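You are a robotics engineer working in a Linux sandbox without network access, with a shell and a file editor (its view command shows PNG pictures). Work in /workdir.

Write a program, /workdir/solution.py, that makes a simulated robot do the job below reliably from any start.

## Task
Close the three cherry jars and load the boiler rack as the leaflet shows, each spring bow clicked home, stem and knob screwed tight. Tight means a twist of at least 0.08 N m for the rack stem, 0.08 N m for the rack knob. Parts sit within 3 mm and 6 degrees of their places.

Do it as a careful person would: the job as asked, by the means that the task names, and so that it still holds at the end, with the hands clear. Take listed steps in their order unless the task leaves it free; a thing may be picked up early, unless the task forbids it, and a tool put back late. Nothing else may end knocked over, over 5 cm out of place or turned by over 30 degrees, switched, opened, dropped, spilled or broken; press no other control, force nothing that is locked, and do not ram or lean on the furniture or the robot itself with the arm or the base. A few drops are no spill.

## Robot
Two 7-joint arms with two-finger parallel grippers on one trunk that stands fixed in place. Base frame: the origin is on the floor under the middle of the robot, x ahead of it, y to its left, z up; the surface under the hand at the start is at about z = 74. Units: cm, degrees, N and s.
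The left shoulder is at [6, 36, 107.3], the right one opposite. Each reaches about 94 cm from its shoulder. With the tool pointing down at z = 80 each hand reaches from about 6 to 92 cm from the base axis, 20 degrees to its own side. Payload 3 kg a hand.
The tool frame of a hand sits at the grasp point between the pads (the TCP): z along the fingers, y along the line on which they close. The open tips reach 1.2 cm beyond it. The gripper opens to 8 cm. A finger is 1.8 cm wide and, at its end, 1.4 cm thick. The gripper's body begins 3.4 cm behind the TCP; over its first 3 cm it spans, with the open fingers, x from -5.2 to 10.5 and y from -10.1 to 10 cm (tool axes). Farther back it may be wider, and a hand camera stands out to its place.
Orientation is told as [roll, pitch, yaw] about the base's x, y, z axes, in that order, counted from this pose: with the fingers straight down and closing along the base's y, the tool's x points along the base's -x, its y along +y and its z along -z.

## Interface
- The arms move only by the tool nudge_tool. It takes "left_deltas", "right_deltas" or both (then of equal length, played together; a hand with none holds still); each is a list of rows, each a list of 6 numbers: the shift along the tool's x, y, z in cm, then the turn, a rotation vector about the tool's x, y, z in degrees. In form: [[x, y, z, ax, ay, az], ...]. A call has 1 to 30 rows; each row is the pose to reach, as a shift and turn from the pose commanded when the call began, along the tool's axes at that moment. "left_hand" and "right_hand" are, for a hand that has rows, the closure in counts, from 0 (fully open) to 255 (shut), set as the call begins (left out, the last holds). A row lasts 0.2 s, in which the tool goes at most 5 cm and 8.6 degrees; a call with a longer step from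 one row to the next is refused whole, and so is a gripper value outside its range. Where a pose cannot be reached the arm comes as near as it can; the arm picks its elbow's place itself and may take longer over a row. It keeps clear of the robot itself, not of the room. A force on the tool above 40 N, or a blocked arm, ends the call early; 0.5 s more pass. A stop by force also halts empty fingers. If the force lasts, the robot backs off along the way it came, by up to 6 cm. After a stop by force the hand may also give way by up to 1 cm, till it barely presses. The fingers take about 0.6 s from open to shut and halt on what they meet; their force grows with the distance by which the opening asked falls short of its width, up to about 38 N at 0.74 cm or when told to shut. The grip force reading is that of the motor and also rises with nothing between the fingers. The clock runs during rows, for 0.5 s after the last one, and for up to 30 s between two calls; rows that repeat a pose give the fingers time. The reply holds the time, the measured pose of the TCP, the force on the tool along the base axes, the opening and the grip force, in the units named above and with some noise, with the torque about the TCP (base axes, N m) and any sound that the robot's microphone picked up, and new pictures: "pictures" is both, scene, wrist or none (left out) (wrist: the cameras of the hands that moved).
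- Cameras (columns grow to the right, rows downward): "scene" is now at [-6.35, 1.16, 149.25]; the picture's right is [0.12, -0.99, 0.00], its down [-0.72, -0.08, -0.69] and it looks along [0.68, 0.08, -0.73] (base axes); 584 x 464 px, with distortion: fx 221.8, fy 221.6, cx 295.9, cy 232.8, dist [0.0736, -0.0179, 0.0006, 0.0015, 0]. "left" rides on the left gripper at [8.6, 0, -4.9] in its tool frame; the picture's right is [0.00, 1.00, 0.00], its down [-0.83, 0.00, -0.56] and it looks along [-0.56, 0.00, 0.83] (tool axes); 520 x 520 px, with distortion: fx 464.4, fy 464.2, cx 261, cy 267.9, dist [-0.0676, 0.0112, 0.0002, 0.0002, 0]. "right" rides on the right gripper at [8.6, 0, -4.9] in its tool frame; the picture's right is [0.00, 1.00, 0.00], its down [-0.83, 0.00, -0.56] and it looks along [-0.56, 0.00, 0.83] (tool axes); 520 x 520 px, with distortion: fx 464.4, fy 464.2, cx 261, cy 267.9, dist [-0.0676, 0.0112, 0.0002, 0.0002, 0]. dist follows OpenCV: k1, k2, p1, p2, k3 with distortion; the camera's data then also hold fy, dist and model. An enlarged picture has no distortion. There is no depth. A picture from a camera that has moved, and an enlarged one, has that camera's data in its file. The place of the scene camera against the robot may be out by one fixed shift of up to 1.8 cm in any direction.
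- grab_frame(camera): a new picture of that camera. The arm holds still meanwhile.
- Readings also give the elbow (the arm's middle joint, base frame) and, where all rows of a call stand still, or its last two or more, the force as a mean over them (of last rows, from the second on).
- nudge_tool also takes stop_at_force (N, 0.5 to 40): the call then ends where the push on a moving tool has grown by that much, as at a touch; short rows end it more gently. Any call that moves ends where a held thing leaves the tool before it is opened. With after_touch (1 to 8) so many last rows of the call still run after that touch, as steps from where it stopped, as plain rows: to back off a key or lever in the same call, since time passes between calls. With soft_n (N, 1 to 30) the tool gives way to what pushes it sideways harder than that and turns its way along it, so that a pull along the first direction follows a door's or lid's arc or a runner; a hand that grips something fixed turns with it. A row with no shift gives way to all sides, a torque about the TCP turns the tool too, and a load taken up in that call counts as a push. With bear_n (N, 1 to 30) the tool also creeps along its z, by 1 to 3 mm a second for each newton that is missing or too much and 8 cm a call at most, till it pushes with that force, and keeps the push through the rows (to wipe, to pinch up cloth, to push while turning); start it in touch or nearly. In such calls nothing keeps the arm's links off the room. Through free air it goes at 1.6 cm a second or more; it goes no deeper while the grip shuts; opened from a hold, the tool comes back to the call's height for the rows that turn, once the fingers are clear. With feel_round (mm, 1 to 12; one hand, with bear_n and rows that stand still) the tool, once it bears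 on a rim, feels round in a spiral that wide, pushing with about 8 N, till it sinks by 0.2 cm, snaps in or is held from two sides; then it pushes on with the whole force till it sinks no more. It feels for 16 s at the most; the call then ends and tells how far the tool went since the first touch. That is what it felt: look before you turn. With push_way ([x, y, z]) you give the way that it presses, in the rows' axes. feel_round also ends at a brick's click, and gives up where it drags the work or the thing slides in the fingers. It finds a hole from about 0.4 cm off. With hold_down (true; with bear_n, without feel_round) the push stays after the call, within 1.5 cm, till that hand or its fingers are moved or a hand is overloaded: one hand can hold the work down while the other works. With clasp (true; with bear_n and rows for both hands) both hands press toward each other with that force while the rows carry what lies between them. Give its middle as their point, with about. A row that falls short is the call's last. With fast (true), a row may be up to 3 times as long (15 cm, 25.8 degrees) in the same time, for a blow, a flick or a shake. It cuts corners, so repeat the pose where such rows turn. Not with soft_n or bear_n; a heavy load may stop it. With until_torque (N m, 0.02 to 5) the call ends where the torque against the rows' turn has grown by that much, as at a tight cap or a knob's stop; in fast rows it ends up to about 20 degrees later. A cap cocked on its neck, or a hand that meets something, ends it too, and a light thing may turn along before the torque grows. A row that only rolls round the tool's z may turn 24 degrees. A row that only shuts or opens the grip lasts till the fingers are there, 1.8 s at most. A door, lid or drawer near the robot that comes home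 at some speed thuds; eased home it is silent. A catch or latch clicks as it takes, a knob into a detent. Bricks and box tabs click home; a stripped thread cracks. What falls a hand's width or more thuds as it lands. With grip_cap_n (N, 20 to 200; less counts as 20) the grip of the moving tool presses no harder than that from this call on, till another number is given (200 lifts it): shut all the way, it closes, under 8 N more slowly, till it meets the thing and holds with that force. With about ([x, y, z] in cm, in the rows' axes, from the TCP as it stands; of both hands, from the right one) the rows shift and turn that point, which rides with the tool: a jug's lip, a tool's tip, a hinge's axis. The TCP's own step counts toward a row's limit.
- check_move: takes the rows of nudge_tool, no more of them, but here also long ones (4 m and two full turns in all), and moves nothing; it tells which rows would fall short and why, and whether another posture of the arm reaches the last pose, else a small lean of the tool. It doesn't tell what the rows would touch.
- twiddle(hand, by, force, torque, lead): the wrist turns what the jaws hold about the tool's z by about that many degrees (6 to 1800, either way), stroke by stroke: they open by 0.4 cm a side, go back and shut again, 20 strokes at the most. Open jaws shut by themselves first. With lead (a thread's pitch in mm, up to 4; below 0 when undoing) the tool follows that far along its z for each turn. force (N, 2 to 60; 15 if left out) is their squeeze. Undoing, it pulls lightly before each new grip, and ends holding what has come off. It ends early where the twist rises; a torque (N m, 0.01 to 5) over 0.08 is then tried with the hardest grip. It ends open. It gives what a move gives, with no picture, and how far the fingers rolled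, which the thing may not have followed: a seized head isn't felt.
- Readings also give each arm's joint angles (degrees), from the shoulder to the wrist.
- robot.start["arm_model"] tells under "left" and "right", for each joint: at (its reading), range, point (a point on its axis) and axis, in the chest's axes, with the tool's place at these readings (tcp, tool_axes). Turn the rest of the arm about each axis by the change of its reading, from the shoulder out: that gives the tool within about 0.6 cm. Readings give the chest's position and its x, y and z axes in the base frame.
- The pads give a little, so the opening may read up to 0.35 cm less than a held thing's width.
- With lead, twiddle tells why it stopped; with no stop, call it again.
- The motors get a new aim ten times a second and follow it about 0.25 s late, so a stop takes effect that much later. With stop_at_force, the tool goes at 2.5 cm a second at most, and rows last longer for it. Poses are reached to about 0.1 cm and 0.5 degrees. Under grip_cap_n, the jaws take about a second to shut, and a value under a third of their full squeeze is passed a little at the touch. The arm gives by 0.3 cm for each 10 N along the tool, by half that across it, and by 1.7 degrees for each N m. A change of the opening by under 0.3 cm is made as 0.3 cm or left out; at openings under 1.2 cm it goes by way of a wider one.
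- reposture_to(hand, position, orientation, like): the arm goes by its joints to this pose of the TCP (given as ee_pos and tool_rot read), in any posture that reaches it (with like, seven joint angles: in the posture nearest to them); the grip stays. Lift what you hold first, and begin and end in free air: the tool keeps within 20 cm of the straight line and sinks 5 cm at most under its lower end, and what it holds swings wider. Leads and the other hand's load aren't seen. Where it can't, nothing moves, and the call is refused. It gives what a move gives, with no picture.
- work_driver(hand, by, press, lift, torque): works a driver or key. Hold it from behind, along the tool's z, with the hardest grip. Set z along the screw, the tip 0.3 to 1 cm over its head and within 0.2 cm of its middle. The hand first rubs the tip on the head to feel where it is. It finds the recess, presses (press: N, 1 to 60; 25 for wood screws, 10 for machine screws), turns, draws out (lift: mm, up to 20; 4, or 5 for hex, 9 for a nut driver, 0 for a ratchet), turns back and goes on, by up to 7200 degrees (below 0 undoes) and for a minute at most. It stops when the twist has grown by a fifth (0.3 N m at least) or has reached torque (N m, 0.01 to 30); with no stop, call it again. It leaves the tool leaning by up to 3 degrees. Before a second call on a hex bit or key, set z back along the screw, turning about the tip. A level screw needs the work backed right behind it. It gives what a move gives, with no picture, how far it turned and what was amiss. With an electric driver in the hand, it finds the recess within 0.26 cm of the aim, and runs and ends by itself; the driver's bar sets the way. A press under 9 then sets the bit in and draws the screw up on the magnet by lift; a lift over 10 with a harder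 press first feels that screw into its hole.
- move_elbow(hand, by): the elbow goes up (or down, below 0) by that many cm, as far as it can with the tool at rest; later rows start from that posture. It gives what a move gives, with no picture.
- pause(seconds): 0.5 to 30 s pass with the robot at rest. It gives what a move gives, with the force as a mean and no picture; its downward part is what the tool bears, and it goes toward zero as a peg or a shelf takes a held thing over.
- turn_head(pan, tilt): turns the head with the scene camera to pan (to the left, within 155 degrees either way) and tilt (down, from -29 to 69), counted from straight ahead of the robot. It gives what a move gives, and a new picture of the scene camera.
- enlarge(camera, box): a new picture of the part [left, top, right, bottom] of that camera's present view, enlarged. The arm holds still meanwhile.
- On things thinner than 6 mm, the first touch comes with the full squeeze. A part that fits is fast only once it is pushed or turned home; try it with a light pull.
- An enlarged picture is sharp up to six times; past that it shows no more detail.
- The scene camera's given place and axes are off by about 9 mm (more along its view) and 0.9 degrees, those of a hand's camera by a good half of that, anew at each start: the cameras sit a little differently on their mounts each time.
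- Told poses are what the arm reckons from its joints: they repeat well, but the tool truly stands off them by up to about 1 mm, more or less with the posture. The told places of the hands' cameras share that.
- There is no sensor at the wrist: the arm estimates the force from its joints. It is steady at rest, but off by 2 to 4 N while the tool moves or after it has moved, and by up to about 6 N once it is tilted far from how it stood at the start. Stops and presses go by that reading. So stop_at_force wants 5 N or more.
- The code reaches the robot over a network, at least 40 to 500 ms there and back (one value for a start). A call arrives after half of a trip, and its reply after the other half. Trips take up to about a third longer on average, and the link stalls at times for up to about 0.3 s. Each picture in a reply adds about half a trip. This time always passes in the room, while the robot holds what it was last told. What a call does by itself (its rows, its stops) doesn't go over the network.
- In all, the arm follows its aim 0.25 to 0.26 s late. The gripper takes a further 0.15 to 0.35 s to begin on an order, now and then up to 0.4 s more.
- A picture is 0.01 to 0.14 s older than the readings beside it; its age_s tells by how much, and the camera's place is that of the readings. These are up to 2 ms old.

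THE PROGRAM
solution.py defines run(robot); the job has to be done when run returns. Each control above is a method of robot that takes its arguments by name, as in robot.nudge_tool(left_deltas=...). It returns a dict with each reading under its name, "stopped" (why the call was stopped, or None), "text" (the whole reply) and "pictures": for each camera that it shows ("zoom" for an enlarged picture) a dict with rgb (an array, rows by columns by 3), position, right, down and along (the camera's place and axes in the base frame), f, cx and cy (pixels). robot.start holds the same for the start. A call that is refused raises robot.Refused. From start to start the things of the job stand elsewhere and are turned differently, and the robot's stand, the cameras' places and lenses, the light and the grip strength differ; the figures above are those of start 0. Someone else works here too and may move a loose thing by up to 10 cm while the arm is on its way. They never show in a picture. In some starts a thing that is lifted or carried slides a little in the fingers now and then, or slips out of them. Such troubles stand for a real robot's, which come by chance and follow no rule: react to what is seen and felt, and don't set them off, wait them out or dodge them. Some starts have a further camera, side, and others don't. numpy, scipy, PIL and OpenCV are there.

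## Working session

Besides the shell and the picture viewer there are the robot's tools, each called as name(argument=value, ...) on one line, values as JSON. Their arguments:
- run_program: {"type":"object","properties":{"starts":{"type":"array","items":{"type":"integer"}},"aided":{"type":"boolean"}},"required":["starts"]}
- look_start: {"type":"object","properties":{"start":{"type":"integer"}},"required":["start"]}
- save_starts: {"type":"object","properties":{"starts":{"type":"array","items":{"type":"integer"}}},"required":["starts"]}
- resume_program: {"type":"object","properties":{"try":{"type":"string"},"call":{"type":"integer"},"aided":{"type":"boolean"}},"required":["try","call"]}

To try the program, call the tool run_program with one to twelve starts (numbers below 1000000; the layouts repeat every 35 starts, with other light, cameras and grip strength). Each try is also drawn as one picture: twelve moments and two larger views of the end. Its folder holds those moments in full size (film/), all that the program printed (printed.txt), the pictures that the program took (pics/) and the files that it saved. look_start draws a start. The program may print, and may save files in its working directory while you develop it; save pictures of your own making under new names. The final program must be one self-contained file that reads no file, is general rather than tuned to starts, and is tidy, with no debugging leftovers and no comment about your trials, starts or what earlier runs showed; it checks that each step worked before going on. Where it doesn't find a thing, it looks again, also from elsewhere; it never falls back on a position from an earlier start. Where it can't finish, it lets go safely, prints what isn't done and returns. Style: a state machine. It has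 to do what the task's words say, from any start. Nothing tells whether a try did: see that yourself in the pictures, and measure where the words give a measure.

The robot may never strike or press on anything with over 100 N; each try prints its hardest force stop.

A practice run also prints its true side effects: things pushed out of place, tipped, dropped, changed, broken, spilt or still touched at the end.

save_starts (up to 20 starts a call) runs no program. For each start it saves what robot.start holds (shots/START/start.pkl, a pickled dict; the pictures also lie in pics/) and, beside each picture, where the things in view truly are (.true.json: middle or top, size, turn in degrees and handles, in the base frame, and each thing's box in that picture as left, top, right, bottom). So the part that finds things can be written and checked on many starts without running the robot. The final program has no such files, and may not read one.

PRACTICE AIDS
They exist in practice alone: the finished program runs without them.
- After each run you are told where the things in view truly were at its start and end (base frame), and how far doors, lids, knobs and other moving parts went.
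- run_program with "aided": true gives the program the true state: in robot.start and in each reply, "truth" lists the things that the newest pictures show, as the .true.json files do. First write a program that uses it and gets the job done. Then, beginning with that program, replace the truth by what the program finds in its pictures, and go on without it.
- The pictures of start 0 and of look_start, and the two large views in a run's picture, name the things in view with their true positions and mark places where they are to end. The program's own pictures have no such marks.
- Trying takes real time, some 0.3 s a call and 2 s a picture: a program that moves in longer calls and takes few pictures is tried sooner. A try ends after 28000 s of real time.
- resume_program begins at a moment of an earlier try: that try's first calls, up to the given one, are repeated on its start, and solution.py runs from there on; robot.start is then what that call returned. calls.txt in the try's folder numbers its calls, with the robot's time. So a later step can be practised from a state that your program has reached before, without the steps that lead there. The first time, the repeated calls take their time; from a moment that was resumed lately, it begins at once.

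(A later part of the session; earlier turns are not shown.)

```bash
cd /workdir; cat dev/src/p6*
```

```text
# ------------------------------------------------------------------------------------------------
# The job
# ------------------------------------------------------------------------------------------------

WORK_AREA = np.array([(24, -65), (112, 72)])
SEARCH_SPOTS = grid([40, 62, 84], [-42, -14, 14, 42])
# The last joint's roll and the tool's tilt, for views of one spot from three sides.
THREE_SIDES = ((0, 30), (-100, 0), (100, 0))
# The same with the distance, for the views that calibrate a hand's camera.
CALIBRATION_VIEWS = ((-120, 15, 28), (-70, 0, 17), (-25, 30, 26), (25, -10, 17), (70, 0, 27),
                     (120, 15, 18))
MOVED = 10.0  # the doubt about a thing that someone has moved
FAINT, CLEAR = 0.15, 0.3  # how well a stray part has to show
THREAD_PITCH, TIGHT = 1.25, 0.12  # mm and N m
MOST_SETBACKS, MOST_PLANS = 9, 14  # between one part in its place and the next


class Job:
    """The state machine. Each state is a method that returns the next one."""

    def __init__(self, robot):
        self.robot = robot
        self.arms = [Arm(robot, name) for name in ("left", "right")]
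        self.world = World()
        self.planner = Planner(self.world, self.arms)
        self.uncalibrated = list(self.arms)
        self.finder = self.search  # the state that is next to look for what is missing
        self.last_seen = {}        # where that was, by shape
        self.clicked = set()       # the jars on which a bow has clicked
        self.plan = None
        self.setbacks = self.plans = self.misses = 0

    def run(self):
        state = self.survey
        while state:
            try:
                state = state()
            except (Snag, self.robot.Refused) as snag:
                print(f"{state.__name__}: {snag}")
                self.setbacks += 1
                state = (self.recover if self.setbacks <= MOST_SETBACKS else
                         self.let_go if self.setbacks <= MOST_SETBACKS + 2 else None)
        self.report()

    # Helpers

    @property
    def rack(self):
        return self.world.all(RACK)[0]

    def lacking(self):
        shapes = (LEAFLET, RACK, *STEPS) if self.uncalibrated else (RACK, *STEPS)
        return [shape for shape in shapes if self.world.missing(shape)]

    def doubtful(self):
        return [thing for thing in self.world.things if thing.doubt > 0.2 and not thing.reviewed]

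    def forget(self, thing):
        self.last_seen[thing.shape] = thing.middle()
        self.world.things.remove(thing)

    def lose(self, thing, finder):
        """Give up on where a thing is, and on trusting its neighbours to be where they were."""
        self.forget(thing)
        self.world.unsettle(thing.middle())
        self.finder = finder

    def miss_rack(self):
        self.rack.doubt = MOVED
        raise Snag("the rack isn't where it was")

    def carrying(self):
        return self.plan and self.world.held_by(self.plan.arm)

    def step(self):
        return STEPS[self.plan.part.shape] if self.plan.seat.base else SET_DOWN

    def travel(self, arm, goal, alone=True):
        if alone:
            self.park(self.planner.other(arm))
        if norm(steps_of(inv(arm.aim) @ goal) * [1, 1, 0.2, 0.3, 0.3, 0.3]) < 2:
            arm.slide(goal)
        else:
            arm.raise_elbow()
            arm.follow(self.planner.path(arm, goal))

    def park(self, arm):
        if not arm.parked():
            self.travel(arm, arm.park, alone=False)
            if np.abs(arm.joints - PARK_JOINTS)[:5].max() > 60:
                arm.unwind()

    def look_at(self, target, distance, arms=None, **wishes):
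        """An empty hand's view of a point, or None if no hand can get one."""
        arms = [arm for arm in arms or self.arms if not self.world.held_by(arm)]
        arm, tool = self.planner.viewpoint(arms, target, distance, **wishes)
        if arm is None:
            return None
        self.travel(arm, tool)
        if arm.width < 7.5:
            arm.grip(8)
        return arm.look()

    def look_round(self, target, distance):
        """Views of a point from three sides, each taken as it is needed."""
        return filter(None, (self.look_at(target, distance, roll=roll, tilt=tilt)
                             for roll, tilt in THREE_SIDES))

    def look_from_head(self):
        """The whole table from the head's camera, joined from six enlargements."""
        whole = self.robot.grab_frame(camera="scene")["pictures"]["scene"]
        lens, tiles = View.of(whole), []
        for xs, zs in (((22, 66), (0, 10)), ((62, 118), (0, 18))):
            for ys in ((-68, -20), (-22, 26), (24, 72)):
                pixels = lens.project(grid(xs, ys, TABLE_Z + np.array(zs))).clip(0, lens.size)
                box = np.hstack([pixels.min(0), pixels.max(0)]).astype(int).tolist()
                tiles.append(View.of(self.robot.enlarge(camera="scene", box=box)["pictures"]["zoom"]))
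        return View.from_above(tiles, WORK_AREA[0] - [4, 10], WORK_AREA[1] + [38, 13])

    def spots(self, shape):
        """Points all over the table, from where a missing thing is likeliest to be outward."""
        likely = [self.last_seen.get(shape), *map(origin, self.world.hints(shape))]
        spots = np.vstack([point[:2] for point in likely if point is not None][:1] + [SEARCH_SPOTS])
        return np.insert(spots[norm(spots - spots[0], axis=1).argsort()], 2, TABLE_Z + 3, axis=1)

    def scan(self, shape, spot, distance, reach):
        """The likeliest pose of a stray part about a spot, and how well it shows."""
        views = list(self.look_round(spot, distance))
        if len(views) < 2:
            return None, 0
        seats = [seat.pose @ move(z=STEPS[shape].thread) for seat in self.planner.open_seats(shape)]
        homes = [pose for pose in self.world.hints(shape) if not self.world.overlaps(shape, pose)]
        places = ([pose for pose in poses if apart(pose, move(*spot)) < reach] for poses in (seats, homes))
        return find_stray(views, shape, self.world.screens(), spot, reach, *places)

    # States: finding things

    def survey(self):
        for arm in self.arms:
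            if not arm.parked():
                arm.follow(np.concatenate(arm.route(arm.park, 110)))
        self.planner.table = self.look_from_head()
        self.world.discover(self.planner.table, *WORK_AREA, doubt=5)
        return self.search if self.world.missing(RACK) else self.anchor

    def anchor(self):
        """Take the head camera's offset out of the survey, by a first close look at the rack."""
        surveyed = self.rack.pose
        view = self.look_at(self.rack.middle(), 42)
        if not view or not self.world.measure(view, self.rack, [6.5, 6.5, 1.5, 0, 0, 8]):
            self.forget(self.rack)
            return self.search
        shift = move(*origin(self.rack.pose - surveyed)[:2])
        self.planner.table.camera = shift @ self.planner.table.camera
        for thing in self.world.things:
            thing.pose, thing.doubt = shift @ thing.pose, 2.5
        self.rack.pose = move(*origin(shift @ surveyed), az=heading(self.rack.pose))
        return self.search if self.lacking() else self.choose

    def search(self):
        """Look over the table with the hands' cameras for things that rest as they usually do."""
        self.finder, spots = self.seek, self.spots(self.lacking()[0])
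        for roll, tilt in THREE_SIDES:
            for spot in spots:
                view = self.look_at(spot, 38, roll=roll, tilt=tilt)
                if view:
                    self.world.discover(view, spot[:2] - 22, spot[:2] + 22, doubt=1.5)
                if not self.lacking():
                    return self.choose
            if not self.world.missing(RACK):
                return self.choose
        return self.let_go

    def seek(self):
        """Look for a part that may lie anywhere and any way up."""
        shape = self.lacking()[0]
        spots, best = self.spots(shape), (FAINT, None)
        for spot in spots:
            pose, merit = self.scan(shape, spot, 42, 20)
            if merit > FAINT:
                pose, merit = self.scan(shape, place(pose, shape.centre)[0], 30, 6)
            if merit > FAINT:
                best = max(best, (merit - apart(pose, move(*spots[0])) / 500, pose), key=lambda find: find[0])
            if merit > CLEAR:
                break
        if best[1] is None:
            print(f"A {shape.name} can't be found.")
            return self.let_go
        self.world.things.append(Thing(shape, best[1], 0.1))
        if apart(best[1], self.rack.pose) < RACK.radius:
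            self.world.things[-1].attach(self.rack)
        return self.choose

    def follow_rack(self):
        """Find the rack again, with all that stands in it, after it has been moved."""
        rack, last = self.rack, self.rack.pose
        for view in self.look_round(rack.middle(), 45):
            rack.pose = fit(view, RACK, last, [12, 12, 0, 0, 0, 30], self.world.screens(rack)).pose
            if self.world.measure(view, rack, [1, 1, 0, 0, 0, 5]):
                rack.doubt = 1
                self.world.unsettle(rack.middle())
                return self.choose
            rack.pose = last
        if not any(thing.carrier is rack for thing in self.world.things):
            self.forget(rack)
        raise Snag("the rack is lost from sight")

    def calibrate(self):
        """Find how a hand's camera sits on its mount, from views all round the rack."""
        arm, views, poses = self.uncalibrated[0], [], []
        for roll, tilt, distance in CALIBRATION_VIEWS:
            view = self.look_at(self.rack.middle(), distance, [arm], roll=roll * arm.side, tilt=tilt)
            if view:
                found = fit(view, RACK, self.rack.pose, [2, 2, 2, 2, 2, 4], self.world.screens(self.rack))
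                if found.support < SOUGHT[RACK].support:
                    self.miss_rack()
                views.append(view)
                poses.append(found.pose)
        if len(views) < 4:
            raise Snag(f"the {arm.name} hand can't get round the rack")
        error, pose, misfit = camera_error(views, poses)
        if misfit > 0.12:
            self.rack.pose = move(*origin(poses[-1])[:2], TABLE_Z, az=heading(poses[-1]))
            raise Snag("the views of the rack disagree")
        arm.camera_error, self.rack.pose, self.rack.doubt = arm.camera_error @ error, pose, 0.1
        self.uncalibrated.remove(arm)
        return self.choose

    def review(self):
        """Take a close look at a thing whose place is in doubt, and at its neighbours."""
        thing = min(self.doubtful(), key=lambda thing: thing.middle()[1])
        target = np.append(thing.middle()[:2], min(thing.middle()[2], TABLE_Z + 6))
        for wishes in ({}, {"roll": -100, "tilt": 0}, {"roll": 100, "tilt": 0}):
            view = self.look_at(target, 32 + thing.shape.radius / 2, **wishes)
            if view:
                self.world.refresh(view)
            if thing.doubt < 0.2:
                return self.choose
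        thing.reviewed = True
        if thing is self.rack:
            self.miss_rack()
        if thing.shape not in (LEAFLET, BOWL):
            self.forget(thing)
        return self.choose

    def choose(self):
        """Decide what comes next."""
        if self.world.missing(RACK):
            return self.search
        if self.rack.doubt == MOVED:
            return self.follow_rack
        if self.uncalibrated:
            return self.calibrate
        if self.doubtful():
            return self.review
        if self.carrying():
            return self.hand_over if self.plan.then else self.carry
        if self.lacking():
            return self.finder
        self.finder, self.last_seen, self.plans = self.search, {}, self.plans + 1
        for shape in STEPS:
            parts = [part for part in self.world.all(shape) if not part.done]
            if parts and self.plans <= MOST_PLANS:
                self.plan = self.planner.plan([part for part in parts if part.carrier] or parts)
                if np.isfinite(self.plan.cost):
                    return self.regrip if self.plan.engaged() else self.locate
                print(f"No hand can get a {shape.name} to its place.")
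                break
        return self.let_go

    # States: one part

    def locate(self):
        """Come down over the part, for as long as each look finds it where the last one did."""
        plan, arm, part = self.plan, self.plan.arm, self.plan.part
        sway = 8 if part.shape in (STEM, THERMOMETER) and lean(part.pose) < 30 else 0
        low = (part.points()[:, 2].max() + 2.5 - plan.entry[2, 3]) / plan.way[2]
        for rise in (low + 5, low, low, low):
            before = part.pose
            self.travel(arm, move(*rise * plan.way) @ plan.entry)
            view = arm.look()
            if (self.world.share(view, part) > 0.25
                    and not self.world.measure(view, part, [1, 1, 0.1, sway, sway, 8])):
                self.lose(part, self.search)
                raise Snag(f"the {part.shape.name} isn't where it was")
            if apart(before, part.pose) > 0.8:
                self.world.unsettle(part.middle())
                return self.choose
            if rise == low and apart(before, part.pose) < 0.15:
                return self.grasp
        raise Snag(f"the {part.shape.name} doesn't keep still")

    def close_on(self, plan, way):
        """Go to the grasp from back along `way`, and take the part."""
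        arm, part, goal = plan.arm, plan.part, plan.entry
        if abs(arm.width - plan.grip.opening) > 0.15:
            arm.grip(plan.grip.opening)
        arm.slide(move(*way * dot(origin(arm.aim - goal), way)) @ goal)
        arm.slide(goal, pace=0.5, stop_at_force=8)
        reached = norm(origin(arm.pose - goal)) < 0.35
        if reached:
            arm.grip(0)
        if not plan.holds():
            self.planner.failed.append(goal)
            if not part.in_hand():
                self.lose(part, self.seek)
            raise Snag(f"the fingers {'missed' if reached else 'ran into something short of'} "
                       f"the {part.shape.name}")
        part.carrier, part.local, self.misses = arm, inv(plan.grasp), 0

    def grasp(self):
        self.close_on(self.plan, self.plan.way)
        self.plan.arm.slide(move(z=5) @ self.plan.arm.aim, pace=1)
        return self.hand_over if self.plan.then else self.carry

    def hand_over(self):
        """Pass the part, in free air, to the hand that can put it in place."""
        giving, giver, part = self.plan, self.plan.arm, self.plan.part
        pose, taking = self.planner.meeting(giving)
        self.travel(giver, pose @ giving.grasp)
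        taking.arm.grip(taking.grip.opening)
        self.travel(taking.arm, taking.entry @ move(z=-16), alone=False)
        for back in (9, 4):
            taking.arm.slide(taking.entry @ move(z=-back))
            view = taking.arm.look()
            view.screens += giver.fingers()
            self.world.measure(view, part, [0.8, 0.4, 0.8, 3, 12, 3], giver.pose)
        self.close_on(taking, -taking.entry[:3, 2])
        self.plan = taking
        giver.grip(giving.grip.release)
        giver.slide(giver.aim @ move(z=-10))
        return self.carry

    def carry(self):
        """Bring the part over its seat, and line the two up by sight."""
        self.plan = self.plan._replace(seat=self.planner.best_spin(self.plan))
        arm, part, seat = self.plan.arm, self.plan.part, self.plan.seat
        low = self.step().entry + 0.8
        high = max(low + 3, TABLE_Z + 13 - seat.pose[2, 3] if part.shape is STEM else 0)
        self.travel(arm, move(z=high) @ seat.pose @ inv(part.local))
        for _ in range(4):
            self.line_up(arm.look())
            settled = apart(part.pose, seat.pose) < 0.15 and (part.pose - seat.pose)[2, 3] < low + 1
            self.bring(part.pose[2, 3] - seat.pose[2, 3])
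            if settled:
                break
            self.bring(low, pace=0.5, stop_at_force=8)
        return self.insert

    def line_up(self, view):
        """Measure both the part in the fingers and what it goes on."""
        arm, part, base = self.plan.arm, self.plan.part, self.plan.seat.base
        if not self.plan.holds():
            raise Snag(f"the {part.shape.name} has slipped out")
        spans = [0.8, 0.2, 0.5, 8, 12, 8] if self.plan.grip is PINCH else [0.5, 0.1, 0.5, 1.5, 6, 1.5]
        seen = sight(view, part.shape, part.pose).share < 0.15 or any(
            self.world.measure(view, part, np.multiply(spans, scale), arm.pose) for scale in (1, 3))
        if not base:
            return
        if not seen:
            raise Snag(f"the {part.shape.name} isn't seen in the fingers")
        if (self.world.share(view, self.rack) > 0.06
                and not self.world.measure(view, self.rack, [0.6, 0.6, 0, 0, 0, 2])):
            self.miss_rack()
        if base is not self.rack and self.world.share(view, base) > 0.25:
            self.world.measure(view, base, [0.2, 0.2, 0, 0, 0, 0])

    def bring(self, rise, **options):
        """Move the held part to so far above its seat."""
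        arm, part = self.plan.arm, self.plan.part
        return arm.slide(move(z=rise) @ self.plan.seat.pose @ inv(part.local), **options)

    def insert(self):
        """Push the part home, as told by its height or, for a bow, by the click."""
        arm, part, seat, step = self.plan.arm, self.plan.part, self.plan.seat, self.step()
        for _ in range(2):
            depth = 0.2 + 0.03 * step.push if step.push else -0.03
            self.bring(-depth, pace=0.25, stop_at_force=max(step.push, 6))
            if "snap" in arm.reply.get("heard", ""):
                self.clicked.add(seat.base)
            low = (part.pose - seat.pose)[2, 3] < step.thread + 0.28
            if not seat.base or (seat.base in self.clicked if part.shape is BOW else low):
                return self.release
        raise Snag(f"the {part.shape.name} didn't go home")

    def release(self):
        arm, part, seat = self.plan.arm, self.plan.part, self.plan.seat
        part.attach(seat.base)
        if self.step().thread and lean(arm.pose) < 2 and apart(arm.pose, part.pose) < 0.2:
            return self.tighten
        arm.grip(self.plan.grip.release)
        arm.slide(move(z=part.points()[:, 2].max() + 2.5 - arm.aim[2, 3]) @ arm.aim, pace=1)
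        if not seat.base:
            self.lose(part, self.seek)
            return self.choose
        return self.regrip if self.step().thread else self.check

    def regrip(self):
        """Take a part that sits on its seat straight from above, to screw or push it home."""
        arm, part, grip, seat = self.plan.arm, self.plan.part, self.plan.grip, self.plan.seat
        if self.step().thread:
            part.pose = move(z=(part.pose - seat.pose)[2, 3]) @ seat.pose
        tools = part.pose @ grip.poses[:, 0]
        costs = self.world.effort(arm, tools, grip.opening, part, part.pose)
        costs += np.abs(arm.posture(tools).roll - arm.roll + arm.mid_roll) / 150
        self.plan = self.plan._replace(index=(costs.argmin(), 0))
        self.travel(arm, move(z=6) @ self.plan.entry)
        self.close_on(self.plan, UP)
        if self.step().thread:
            return self.release
        turn = 180 * (abs(wrap(heading(part.pose) - heading(seat.pose))) > 90)
        self.plan = self.plan._replace(seat=Seat(seat.base, seat.local @ move(az=turn)))
        return self.insert

    def tighten(self):
        arm, part = self.plan.arm, self.plan.part
        tight = any("torque" in arm.twiddle(by=720, lead=THREAD_PITCH, torque=TIGHT) for _ in range(6))
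        arm.grip(self.plan.grip.opening)
        part.pose = self.plan.seat.pose
        arm.slide(move(z=5) @ arm.aim, pace=1)
        if not tight:
            self.lose(part, self.seek)
            raise Snag(f"the {part.shape.name} doesn't get tight")
        return self.check

    def check(self):
        """Look whether the part sits in its place; if it doesn't seem to, from other sides too."""
        arm, part, seat = self.plan.arm, self.plan.part, self.plan.seat
        arm.slide(move(z=4) @ arm.aim)
        part.pose = seat.pose
        for view in chain([arm.look()], self.look_round(part.middle(), 26)):
            self.world.measure(view, self.rack, [0.4, 0.4, 0, 0, 0, 2])
            seen = self.world.measure(view, part, [0.5, 0.5, 0.5, 5, 5, 8])
            off, part.pose = steps_of(inv(seat.pose) @ part.pose), seat.pose
            if seen and norm(off[:3]) < 0.28 and norm(off[3:]) < 5:
                level = next(local for local in STEPS[part.shape].places if apart(local, seat.local) < 1)
                part.local = level @ move(*(inv(level) @ seat.local @ motion(off))[:2, 3])
                part.done, self.setbacks, self.plans = True, 0, 0
                return self.choose
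        self.lose(part, self.seek)
        raise Snag(f"the {part.shape.name} doesn't sit right")

    # States: when something goes wrong, and at the end

    def recover(self):
        """Draw back. A part in hand gets a second try, and then goes down on the table."""
        for arm in self.arms:
            if not arm.parked() and not self.world.held_by(arm):
                arm.grip(min(arm.width + 1.5, 8))
                arm.slide(arm.aim @ move(z=-7) if lean(arm.aim) > 35 else arm.lifted(7), pace=1)
        if self.carrying():
            plan = self.plan
            plan.arm.slide(plan.arm.lifted(0 if plan.then else 5), pace=1)
            self.misses += 1
            if not plan.holds():
                self.lose(plan.part, self.seek)
            elif self.misses == 2:
                self.world.unsettle(plan.part.middle())
                self.plan = self.planner.aside(plan)
                return self.carry
        return self.choose

    def let_go(self):
        """Put down what is in hand, and take both hands clear."""
        if self.carrying() and self.plan.holds():
            self.plan = self.planner.aside(self.plan)
            self.travel(self.plan.arm, move(z=4) @ self.plan.seat.pose @ inv(self.plan.part.local))
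            self.insert()
            self.release()
        for arm in self.arms:
            self.park(arm)
        return None

    def report(self):
        left = [(shape, SOUGHT[shape].count - sum(part.done for part in self.world.all(shape)))
                for shape in STEPS]
        undone = ", ".join(f"{count} x {shape.name}" for shape, count in left if count)
        print(f"Not in place: {undone}." if undone else "The jars are closed and the rack is loaded.")


def run(robot):
    Job(robot).run()
```

```bash
cd /workdir; cat dev/src/p5*
```

```text
# ------------------------------------------------------------------------------------------------
# How each part is held, and where it goes
# ------------------------------------------------------------------------------------------------

class Grip:
    """A family of grasps: tool poses in a part's frame, by spin and by tilt about the jaws' line.

    `at` is the point between the pads (or several), its z toward the hand; the tips go `depth`
    past it. A tilt below 0 leans the hand toward its camera. With `skews` the hand also comes in
    askew (`entries`), and the part turns square to the pads (`poses`) as they close.
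    """

    def __init__(self, at, depth, spins, tilts, widths, opening, release, skews=np.eye(4)):
        self.widths, self.opening, self.release = widths, opening, release
        tilts = np.array(tilts, float)
        past = (depth - 0.9 * np.abs(np.sin(np.radians(tilts)))) / np.cos(np.radians(tilts))
        spun = (at.reshape(-1, 1, 4, 4) @ move(az=spins)).reshape(-1, 1, 1, 4, 4)
        skews = skews.reshape(-1, 1, 4, 4)
        self.entries, self.poses = (
            (spun @ turns @ DOWN @ move(ay=tilts) @ move(z=past - 1.2)).reshape(-1, len(tilts), 4, 4)
            for turns in (skews, np.broadcast_to(np.eye(4), skews.shape)))
        askew = norm(steps_of(inv(self.poses) @ self.entries)[..., 3:], axis=-1)
        self.costs = np.abs(tilts) / 15 + 0.5 * (tilts != 0) + askew / 8


ANY_SPIN = np.arange(0, 360, 15)
ROD_TILTS = [0, -30, 30, -45, 45]  # a rod slips into the pads' groove from lesser tilts
GRIPS = {
    JAR: Grip(move(z=5.7), 1.2, ANY_SPIN, [0, -12, 12, -24, 24], (5.0, 5.9), 7.8, 7.0),
    RING: Grip(move(4.12, 0, 0.12), 0.7, [0, 180], [0, -10, 10, -20, 20], (0.7, 1.3), 3.0, 2.2),
    LID: Grip(move(z=0.7), 0.5, ANY_SPIN, [0, -10, 10, -20, 20], (5.4, 5.9), 7.4, 7.0),
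    BOW: Grip(move(z=0.1), 0.9, [90, -90], [0, -8, -16, -24], (6.4, 7.0), 8.0, 7.8),
    STEM: Grip(move(z=11.7), 1.2, ANY_SPIN, ROD_TILTS, (1.2, 1.7), 4.0, 3.0),
    KNOB: Grip(move(z=3.0), 1.2, ANY_SPIN, [0, -15, 15], (3.5, 4.1), 6.0, 5.5),
    THERMOMETER: Grip(move(z=15.0), 1.2, ANY_SPIN, ROD_TILTS, (1.0, 1.6), 4.0, 3.0),
}


def sideways(z, camera):
    """Points on a part's axis to take it by from its y; the camera points up (1) or down the axis."""
    return move(z=z, ax=-90) @ move(az=np.multiply(camera, 90))


def lying(z, depth, widths, opening):
    """All sorts of grasps of a round part that lies on its side."""
    return Grip(sideways(z, 1), depth, [0, 180], [0, -30, 30], widths, opening, opening,
                skews=move(az=[0, -20, 20, -40, 40]))


# A ring that lies on something flat is taken with the very tips.
LOW_TAB = Grip(move(4.12, 0, 0.12), 0.3, [0, 180], [0], (0.7, 1.3), 3.0, 2.2)
# A part that lies on its side or upside down is taken so and given to the other hand.
TO_HAND_OVER = {
    JAR: Grip(sideways(2.6, -1), 1.2, [0], [0, -12], (4.8, 5.6), 7.8, 7.0),
    LID: Grip(move(z=0.5, ax=180), 0.5, ANY_SPIN, [0, -10, 10, -20, 20], (5.4, 5.9), 7.4, 7.4),
    BOW: Grip(sideways(-2.2, -1), 0.38, [0], [0, -12], (6.4, 7.0), 8.0, 8.0),
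    STEM: Grip(sideways([6, 4, 8, 3], [-1, -1, -1, 1]), 0.6, [0], [0], (1.2, 1.7), 3.6, 3.6),
    KNOB: Grip(np.concatenate([sideways([0.45], -1), move(z=0.5, az=ANY_SPIN) @ move(ax=180)]),
               0.7, [0], [0], (1.7, 2.2), 4.0, 4.0),
    THERMOMETER: Grip(sideways([8, 5.5, 11, 5.5], [-1, -1, -1, 1]), 0.5, [0], [0], (0.9, 1.5),
                      3.6, 3.6),
}
# Where none of that can be done, a part is first laid down elsewhere: a bow pinched by its
# strip, a ring by its wall.
PINCH = Grip(move([0, 0.85, -0.85, 3.29, -3.29], 0.6, [0, 0.17, 0.17, -1.15, -1.15], ax=-90)
             @ move(az=[0, -22, 22, -87, 87]), 0.7, [0, 180], np.arange(-18, 43, 6), (-1, 0.6),
             1.5, 1.5, skews=move(0, 0, 0, *grid([0, -7, 7], [0], [0, -9, 9]).T))
WALL = Grip(move(az=np.arange(45, 316, 15)) @ move(2.5, 0, 0.12), 0.35, [90, -90], [0], (0.2, 0.9),
            1.8, 1.8)
TO_LAY_DOWN = {
    JAR: [GRIPS[JAR], lying([3.5, 1.5, 5.5], 1.2, (4.8, 5.6), 8.0)],
    RING: [WALL],
    LID: [GRIPS[LID], TO_HAND_OVER[LID]],
    BOW: [PINCH],
    STEM: [lying([7, 5, 9, 3, 11, 12.5], 0.6, (1.2, 1.7), 4.2)],
    KNOB: [GRIPS[KNOB], lying([2.65], 1.2, (3.5, 4.1), 7.0)],
    THERMOMETER: [lying([8, 5, 11, 2.5, 13.5, 1, 15.5], 0.5, (0.9, 1.6), 4.2)],
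}

# In the leaflet's order: what each part goes on and where, how far above that place it first
# meets it, the push (N) that puts it home, and the depth that is then left to screw.
Step = namedtuple("Step", "base places entry push thread", defaults=[0])
STEPS = {
    JAR: Step(RACK, COLLARS, 1.6, 8),
    RING: Step(JAR, [move(z=7.4)], 0.8, 0),
    LID: Step(JAR, [move(z=7.65)], 0.6, 7),
    BOW: Step(JAR, [move(z=8.93, az=90)], 3.0, 26),
    STEM: Step(RACK, [move(z=1.8)], 1.4, 6, 0.5),
    KNOB: Step(STEM, [move(z=13)], 1.2, 6, 0.8),
    THERMOMETER: Step(RACK, [SOCKET], 3.5, 7),
}
SET_DOWN = Step(None, [], 0, 6)
DETOUR_COST = 4


class Plan(namedtuple("Plan", "cost part arm grip index seat then", defaults=[None])):
    """An arm takes a part with one grasp of a grip, to a seat or `then` to the other hand."""

    @property
    def grasp(self):
        return self.grip.poses[self.index]

    @property
    def entry(self):
        return self.part.pose @ self.grip.entries[self.index]

    @property
    def way(self):
        """The steepest way up from the entry that keeps the part between the jaws."""
        across = self.entry[:3, 1]
        return unit(UP - across * across[2])

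    def holds(self):
        return self.grip.widths[0] < self.arm.width < self.grip.widths[1] and not self.arm.emptied

    def engaged(self):
        """Whether a part that screws or clicks on sits on its seat, and so must not be lifted."""
        if self.part.shape not in (BOW, STEM, KNOB) or self.then or not self.seat.base:
            return False
        off = inv(self.seat.pose) @ self.part.pose
        askew = self.part.shape is BOW and abs(off[1, 0]) > 0.17
        return norm(off[:2, 3]) < 0.5 and off[2, 3] < 1.1 and off[2, 2] > 0.995 and not askew


class Seat:
    """A place for a part: on a base, or (with no base) a spare spot on the table."""

    def __init__(self, base, local):
        self.base, self.local = base, local

    @property
    def pose(self):
        return self.base.pose @ self.local if self.base else self.local


def cheapest(plans):
    return min(plans, key=lambda plan: plan.cost)


class Planner:
    def __init__(self, world, arms):
        self.world, self.arms, self.table = world, arms, None
        self.failed = []  # tool poses at which a grasp came to nothing

    def other(self, arm):
        return self.arms[1 - self.arms.index(arm)]

    def open_seats(self, shape):
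        step, done = STEPS[shape], [part for part in self.world.all(shape) if part.done]
        seats = [Seat(base, local) for base in self.world.all(step.base) for local in step.places]
        return [seat for seat in seats if all(apart(seat.pose, part.pose) > 2 for part in done)]

    def viewpoint(self, arms, target, distance, tilt=15, roll=None):
        """The arm and the tool pose from which best to look at a point."""
        turns, best = grid(ANY_SPIN, [-20, -10, 0, 15, 30]), (np.inf, None, None)
        for arm in arms:
            tools = move(az=turns[:, 0]) @ DOWN @ move(ay=turns[:, 1])
            tools = move(*(target - place(tools @ arm.mount, [0, 0, distance])[:, 0]).T) @ tools
            wanted = arm.roll - arm.mid_roll if roll is None else roll
            costs = (np.abs(turns[:, 1] - tilt) / 15 + arm.parked() + arm.strain(tools)
                     + np.abs(arm.posture(tools).roll - wanted) / (150 if roll is None else 25))
            for index in np.argsort(costs):
                if costs[index] >= best[0]:
                    break
                tool = tools[index:index + 1]
                cost = (costs[index] + crowding(self.world.gaps(arm, tool, 8) - 1.5)[0]
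                        + 3 * self.world.hidden(target + [[0, 0, 3]], origin(tool @ arm.mount))[0])
                best = min(best, (cost, arm, tool[0]), key=lambda entry: entry[0])
        return best[1:]

    def path(self, arm, goal):
        """The lowest way to a goal that keeps clear of everything."""
        for height in np.append(np.arange(min(arm.aim[2, 3], goal[2, 3]), 112, 3), 112):
            up, across, down = arm.route(goal, height)
            if self.world.gaps(arm, across[::-2], arm.width).min() > 2:
                break
        return np.concatenate([up, across, down])

    def put_costs(self, arm, part, grip, tools, seat):
        costs = self.world.effort(arm, tools, grip.release, part, seat.pose)
        if seat.base and part.shape in (JAR, STEM, THERMOMETER):
            fine = np.isfinite(costs)
            mouth = place(seat.pose, circles((0.6, STEPS[part.shape].entry + 0.6)))
            costs[fine] += 4 * self.world.hidden(mouth, origin(tools[fine] @ arm.mount), part)
        return costs

    def best_pick(self, arm, part, grip, later=0):
        """The least cost of picking a part, with the later costs of each grasp, and that grasp."""
        tools, costs = (part.pose @ grip.entries).reshape(-1, 4, 4), (grip.costs + later).ravel()
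        costs = costs + sum(15 * (norm(tools - tool, axis=(1, 2)) < 0.8) for tool in self.failed)
        least, best = costs + arm.strain(tools), (np.inf, 0)
        for some in np.array_split(least.argsort(), len(tools) // 20 + 1):
            if least[some[0]] < best[0]:
                efforts = self.world.effort(arm, tools[some], grip.opening, part, part.pose)
                best = min(best, *zip(costs[some] + efforts, some))
        return best[0], np.unravel_index(best[1], grip.costs.shape)

    def straight(self, arm, part, seat, grip, put_costs):
        """The plan that takes a part to a seat in an arm's grip, from the other hand if need be."""
        cost, index = self.best_pick(arm, part, grip, put_costs)
        plan = Plan(cost + 0.7 * arm.parked(), part, arm, grip, index, seat)
        if part.pose[2, 2] > 0.7 or part.shape is RING:
            return plan
        costs, giving = (put_costs + grip.costs)[0], TO_HAND_OVER[part.shape]
        taking = Plan(costs.min(), part, arm, grip, (0, costs.argmin()), seat)
        cost, index = self.best_pick(self.other(arm), part, giving, taking.cost)
        return cheapest([Plan(cost, part, self.other(arm), giving, index, None, taking), plan])

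    def direct(self, parts, seats):
        """The best plan for each of some like parts (rows) and each seat (columns)."""
        shape, columns = parts[0].shape, []
        for seat in seats:
            ways = []
            for arm, grip in product(self.arms, [GRIPS[shape], LOW_TAB][:1 + (shape is RING)]):
                costs = self.put_costs(arm, parts[0], grip, seat.pose @ grip.poses, seat)
                # A ring held the other way round is hard to see; other parts can be put at any spin.
                costs = costs + [[0], [3]] if shape is RING else costs.min(0, keepdims=True)
                ways.append((arm, grip, costs + 5 * (grip is LOW_TAB)))
            columns.append([cheapest(self.straight(arm, part, seat, grip, costs)
                                     for arm, grip, costs in ways) for part in parts])
        return list(zip(*columns))

    def ahead(self):
        """A planner for the table as it will be once the jars stand in the rack."""
        jars = [Thing(JAR, pose, 0.1) for pose in self.world.all(RACK)[0].pose @ COLLARS]
        lids = [Thing(LID, jar.pose @ STEPS[LID].places[0], 0.1) for jar in jars]
        others = [thing for thing in self.world.things if thing.shape not in (JAR, RING, LID)]
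        return Planner(World(jars + lids + others), self.arms)

    def spare_poses(self, part, grasp):
        """Poses in which a hand, from above, may rest a part on the roomiest bare places."""
        spots = move(*grid(np.arange(36, 69, 4), np.arange(-44, 45, 4)).T, TABLE_Z)
        bare = colour_match(self.table, {"wood": circles((1, 0), (3, 0), (6, 0))}, spots) > 0.7
        points = np.vstack([thing.points()[:, :2] for thing in self.world.things if thing is not part])
        room = cKDTree(points).query(origin(spots)[:, :2])[0]
        merit, poses = np.minimum(room, 13) - 0.08 * np.abs(spots[:, 1, 3]) - 20 * ~bare, []
        rest = levelled(part.shape, DOWN @ inv(grasp))
        body = place(rest, part.shape.skin)
        rest = move(*-body.mean(0)[:2], -body[:, 2].min()) @ rest
        for _ in range(4):
            poses += list(spots[merit.argmax()] @ move(az=np.arange(0, 360, 45)) @ rest)
            merit[apart(spots, spots[merit.argmax()]) < 14] -= 10
        return np.array(poses)

    def detours(self, part, seat, later):
        """Plans that lay a part down where it is easier to take, going by the planner `later`."""
        for grip in TO_LAY_DOWN[part.shape]:
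            picks = [self.best_pick(arm, part, grip) for arm in self.arms]
            if np.isinf(min(picks)[0]):
                continue
            spares = self.spare_poses(part, grip.poses[0, 0])
            ghosts = [Thing(part.shape, pose, 0.1) for pose in spares]
            costs = DETOUR_COST + np.array([plan.cost for plan, in later.direct(ghosts, [seat])])
            for arm, (cost, index) in zip(self.arms, picks):
                tools = move(z=0.3) @ spares @ grip.poses[index]
                totals = cost + costs + self.world.effort(arm, tools, grip.release, part, spares[0])
                yield Plan(totals.min(), part, arm, grip, index, Seat(None, spares[totals.argmin()]))

    def aside(self, plan):
        """The plan changed so that its part, which is in hand, goes down on the table."""
        spares = self.spare_poses(plan.part, plan.grasp)
        tools = move(z=0.6) @ spares @ plan.grasp
        costs = self.world.effort(plan.arm, tools, plan.grip.release, plan.part, spares[0])
        return plan._replace(seat=Seat(None, spares[costs.argmin()]), then=None)

    def share_out(self, parts):
        """A plan for each of some like parts, each to a seat of its own."""
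        seats = self.open_seats(parts[0].shape)
        table = self.direct(parts, seats)
        costs = [[min(plan.cost, 1000) - 20 * (apart(plan.part.pose, seat.pose) < 2)
                  for plan, seat in zip(row, seats)] for row in table]
        return [table[row][column] for row, column in zip(*linear_sum_assignment(costs))]

    def eased(self, plan, later):
        """The plan, or a detour for its part where that comes cheaper."""
        if plan.cost < 2 * DETOUR_COST:
            return plan
        return cheapest([plan, *self.detours(plan.part, (plan.then or plan).seat, later)])

    def plan(self, parts):
        """The next move for some like parts. Bows leave their corners before jars hem them in."""
        if parts[0].shape is JAR and not self.world.missing(BOW):
            later = self.ahead()
            for plan in later.share_out(self.world.all(BOW)):
                eased = self.eased(plan, later)
                if eased is not plan:
                    return eased
        plans = self.share_out(parts)
        if cheapest(plans).cost > 2 * DETOUR_COST:
            plans = [self.eased(plan, self) for plan in plans]
        return cheapest(plans)

    def best_spin(self, plan):
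        """The seat of a held part, spun as far as its symmetry allows to suit the arm."""
        part, seat = plan.part, plan.seat
        if not seat.base:
            return seat
        spins = move(az=np.arange(0, 360, part.shape.period or 7.5))
        costs = self.put_costs(plan.arm, part, plan.grip, seat.pose @ spins @ inv(part.local), seat)
        if np.isinf(costs.min()):
            raise Snag(f"there is no room to put the {part.shape.name} in place")
        return Seat(seat.base, seat.local @ spins[costs.argmin()])

    def meeting(self, plan):
        """The pose in free air at which a part changes hands, and the plan from there on."""
        giver, taking, options = plan.arm, plan.then, []
        hand = np.vstack([HAND.skin, *(place(inv(giver.pose) @ pose, FINGER.skin)
                                       for _, pose in giver.fingers())])
        places = move(*grid([40, 44, 48, 52], [-6, 0, 6], [97, 102, 107]).T)[:, None]
        for spin in range(len(taking.grip.poses)):
            then = taking._replace(index=(spin, taking.index[1]))
            room = hand_gaps(place(inv(then.grasp) @ plan.grasp, hand), then.grip.opening).min()
            if room > 0.1:
                # Each hand comes from its own side, and as far as may be from above.
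                across = giver.side * unit((then.grasp - plan.grasp)[:3, 2])
                level = move(0, 0, 0, *unit(np.cross(across, [0, 1, 0]) + [1e-6, 0, 0])
                             * np.degrees(np.arccos(across[1].clip(-1, 1))))
                poses = (places @ move(ay=ANY_SPIN) @ level).reshape(-1, 4, 4)
                costs = crowding(room) + norm(origin(poses) - [46, 0, 97], axis=1) / 15
                costs += apart(poses, self.world.all(RACK)[0].pose) < 12
                for each in (plan, then):
                    costs += each.arm.strain(poses @ each.grasp) + 4 * (poses @ each.grasp)[:, 2, 2]
                options += [(costs[index], poses[index], then) for index in costs.argsort()[:36]]
        options = [(cost + sum(crowding(self.world.gaps(each.arm, (pose @ each.grasp)[None], 8))[0]
                               for each in (plan, then)), pose, then)
                   for cost, pose, then in sorted(options, key=lambda option: option[0])[:60]]
        if not options or np.isinf(min(option[0] for option in options)):
            raise Snag(f"the hands can't meet to pass the {plan.part.shape.name}")
        return min(options, key=lambda option: option[0])[1:]
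```

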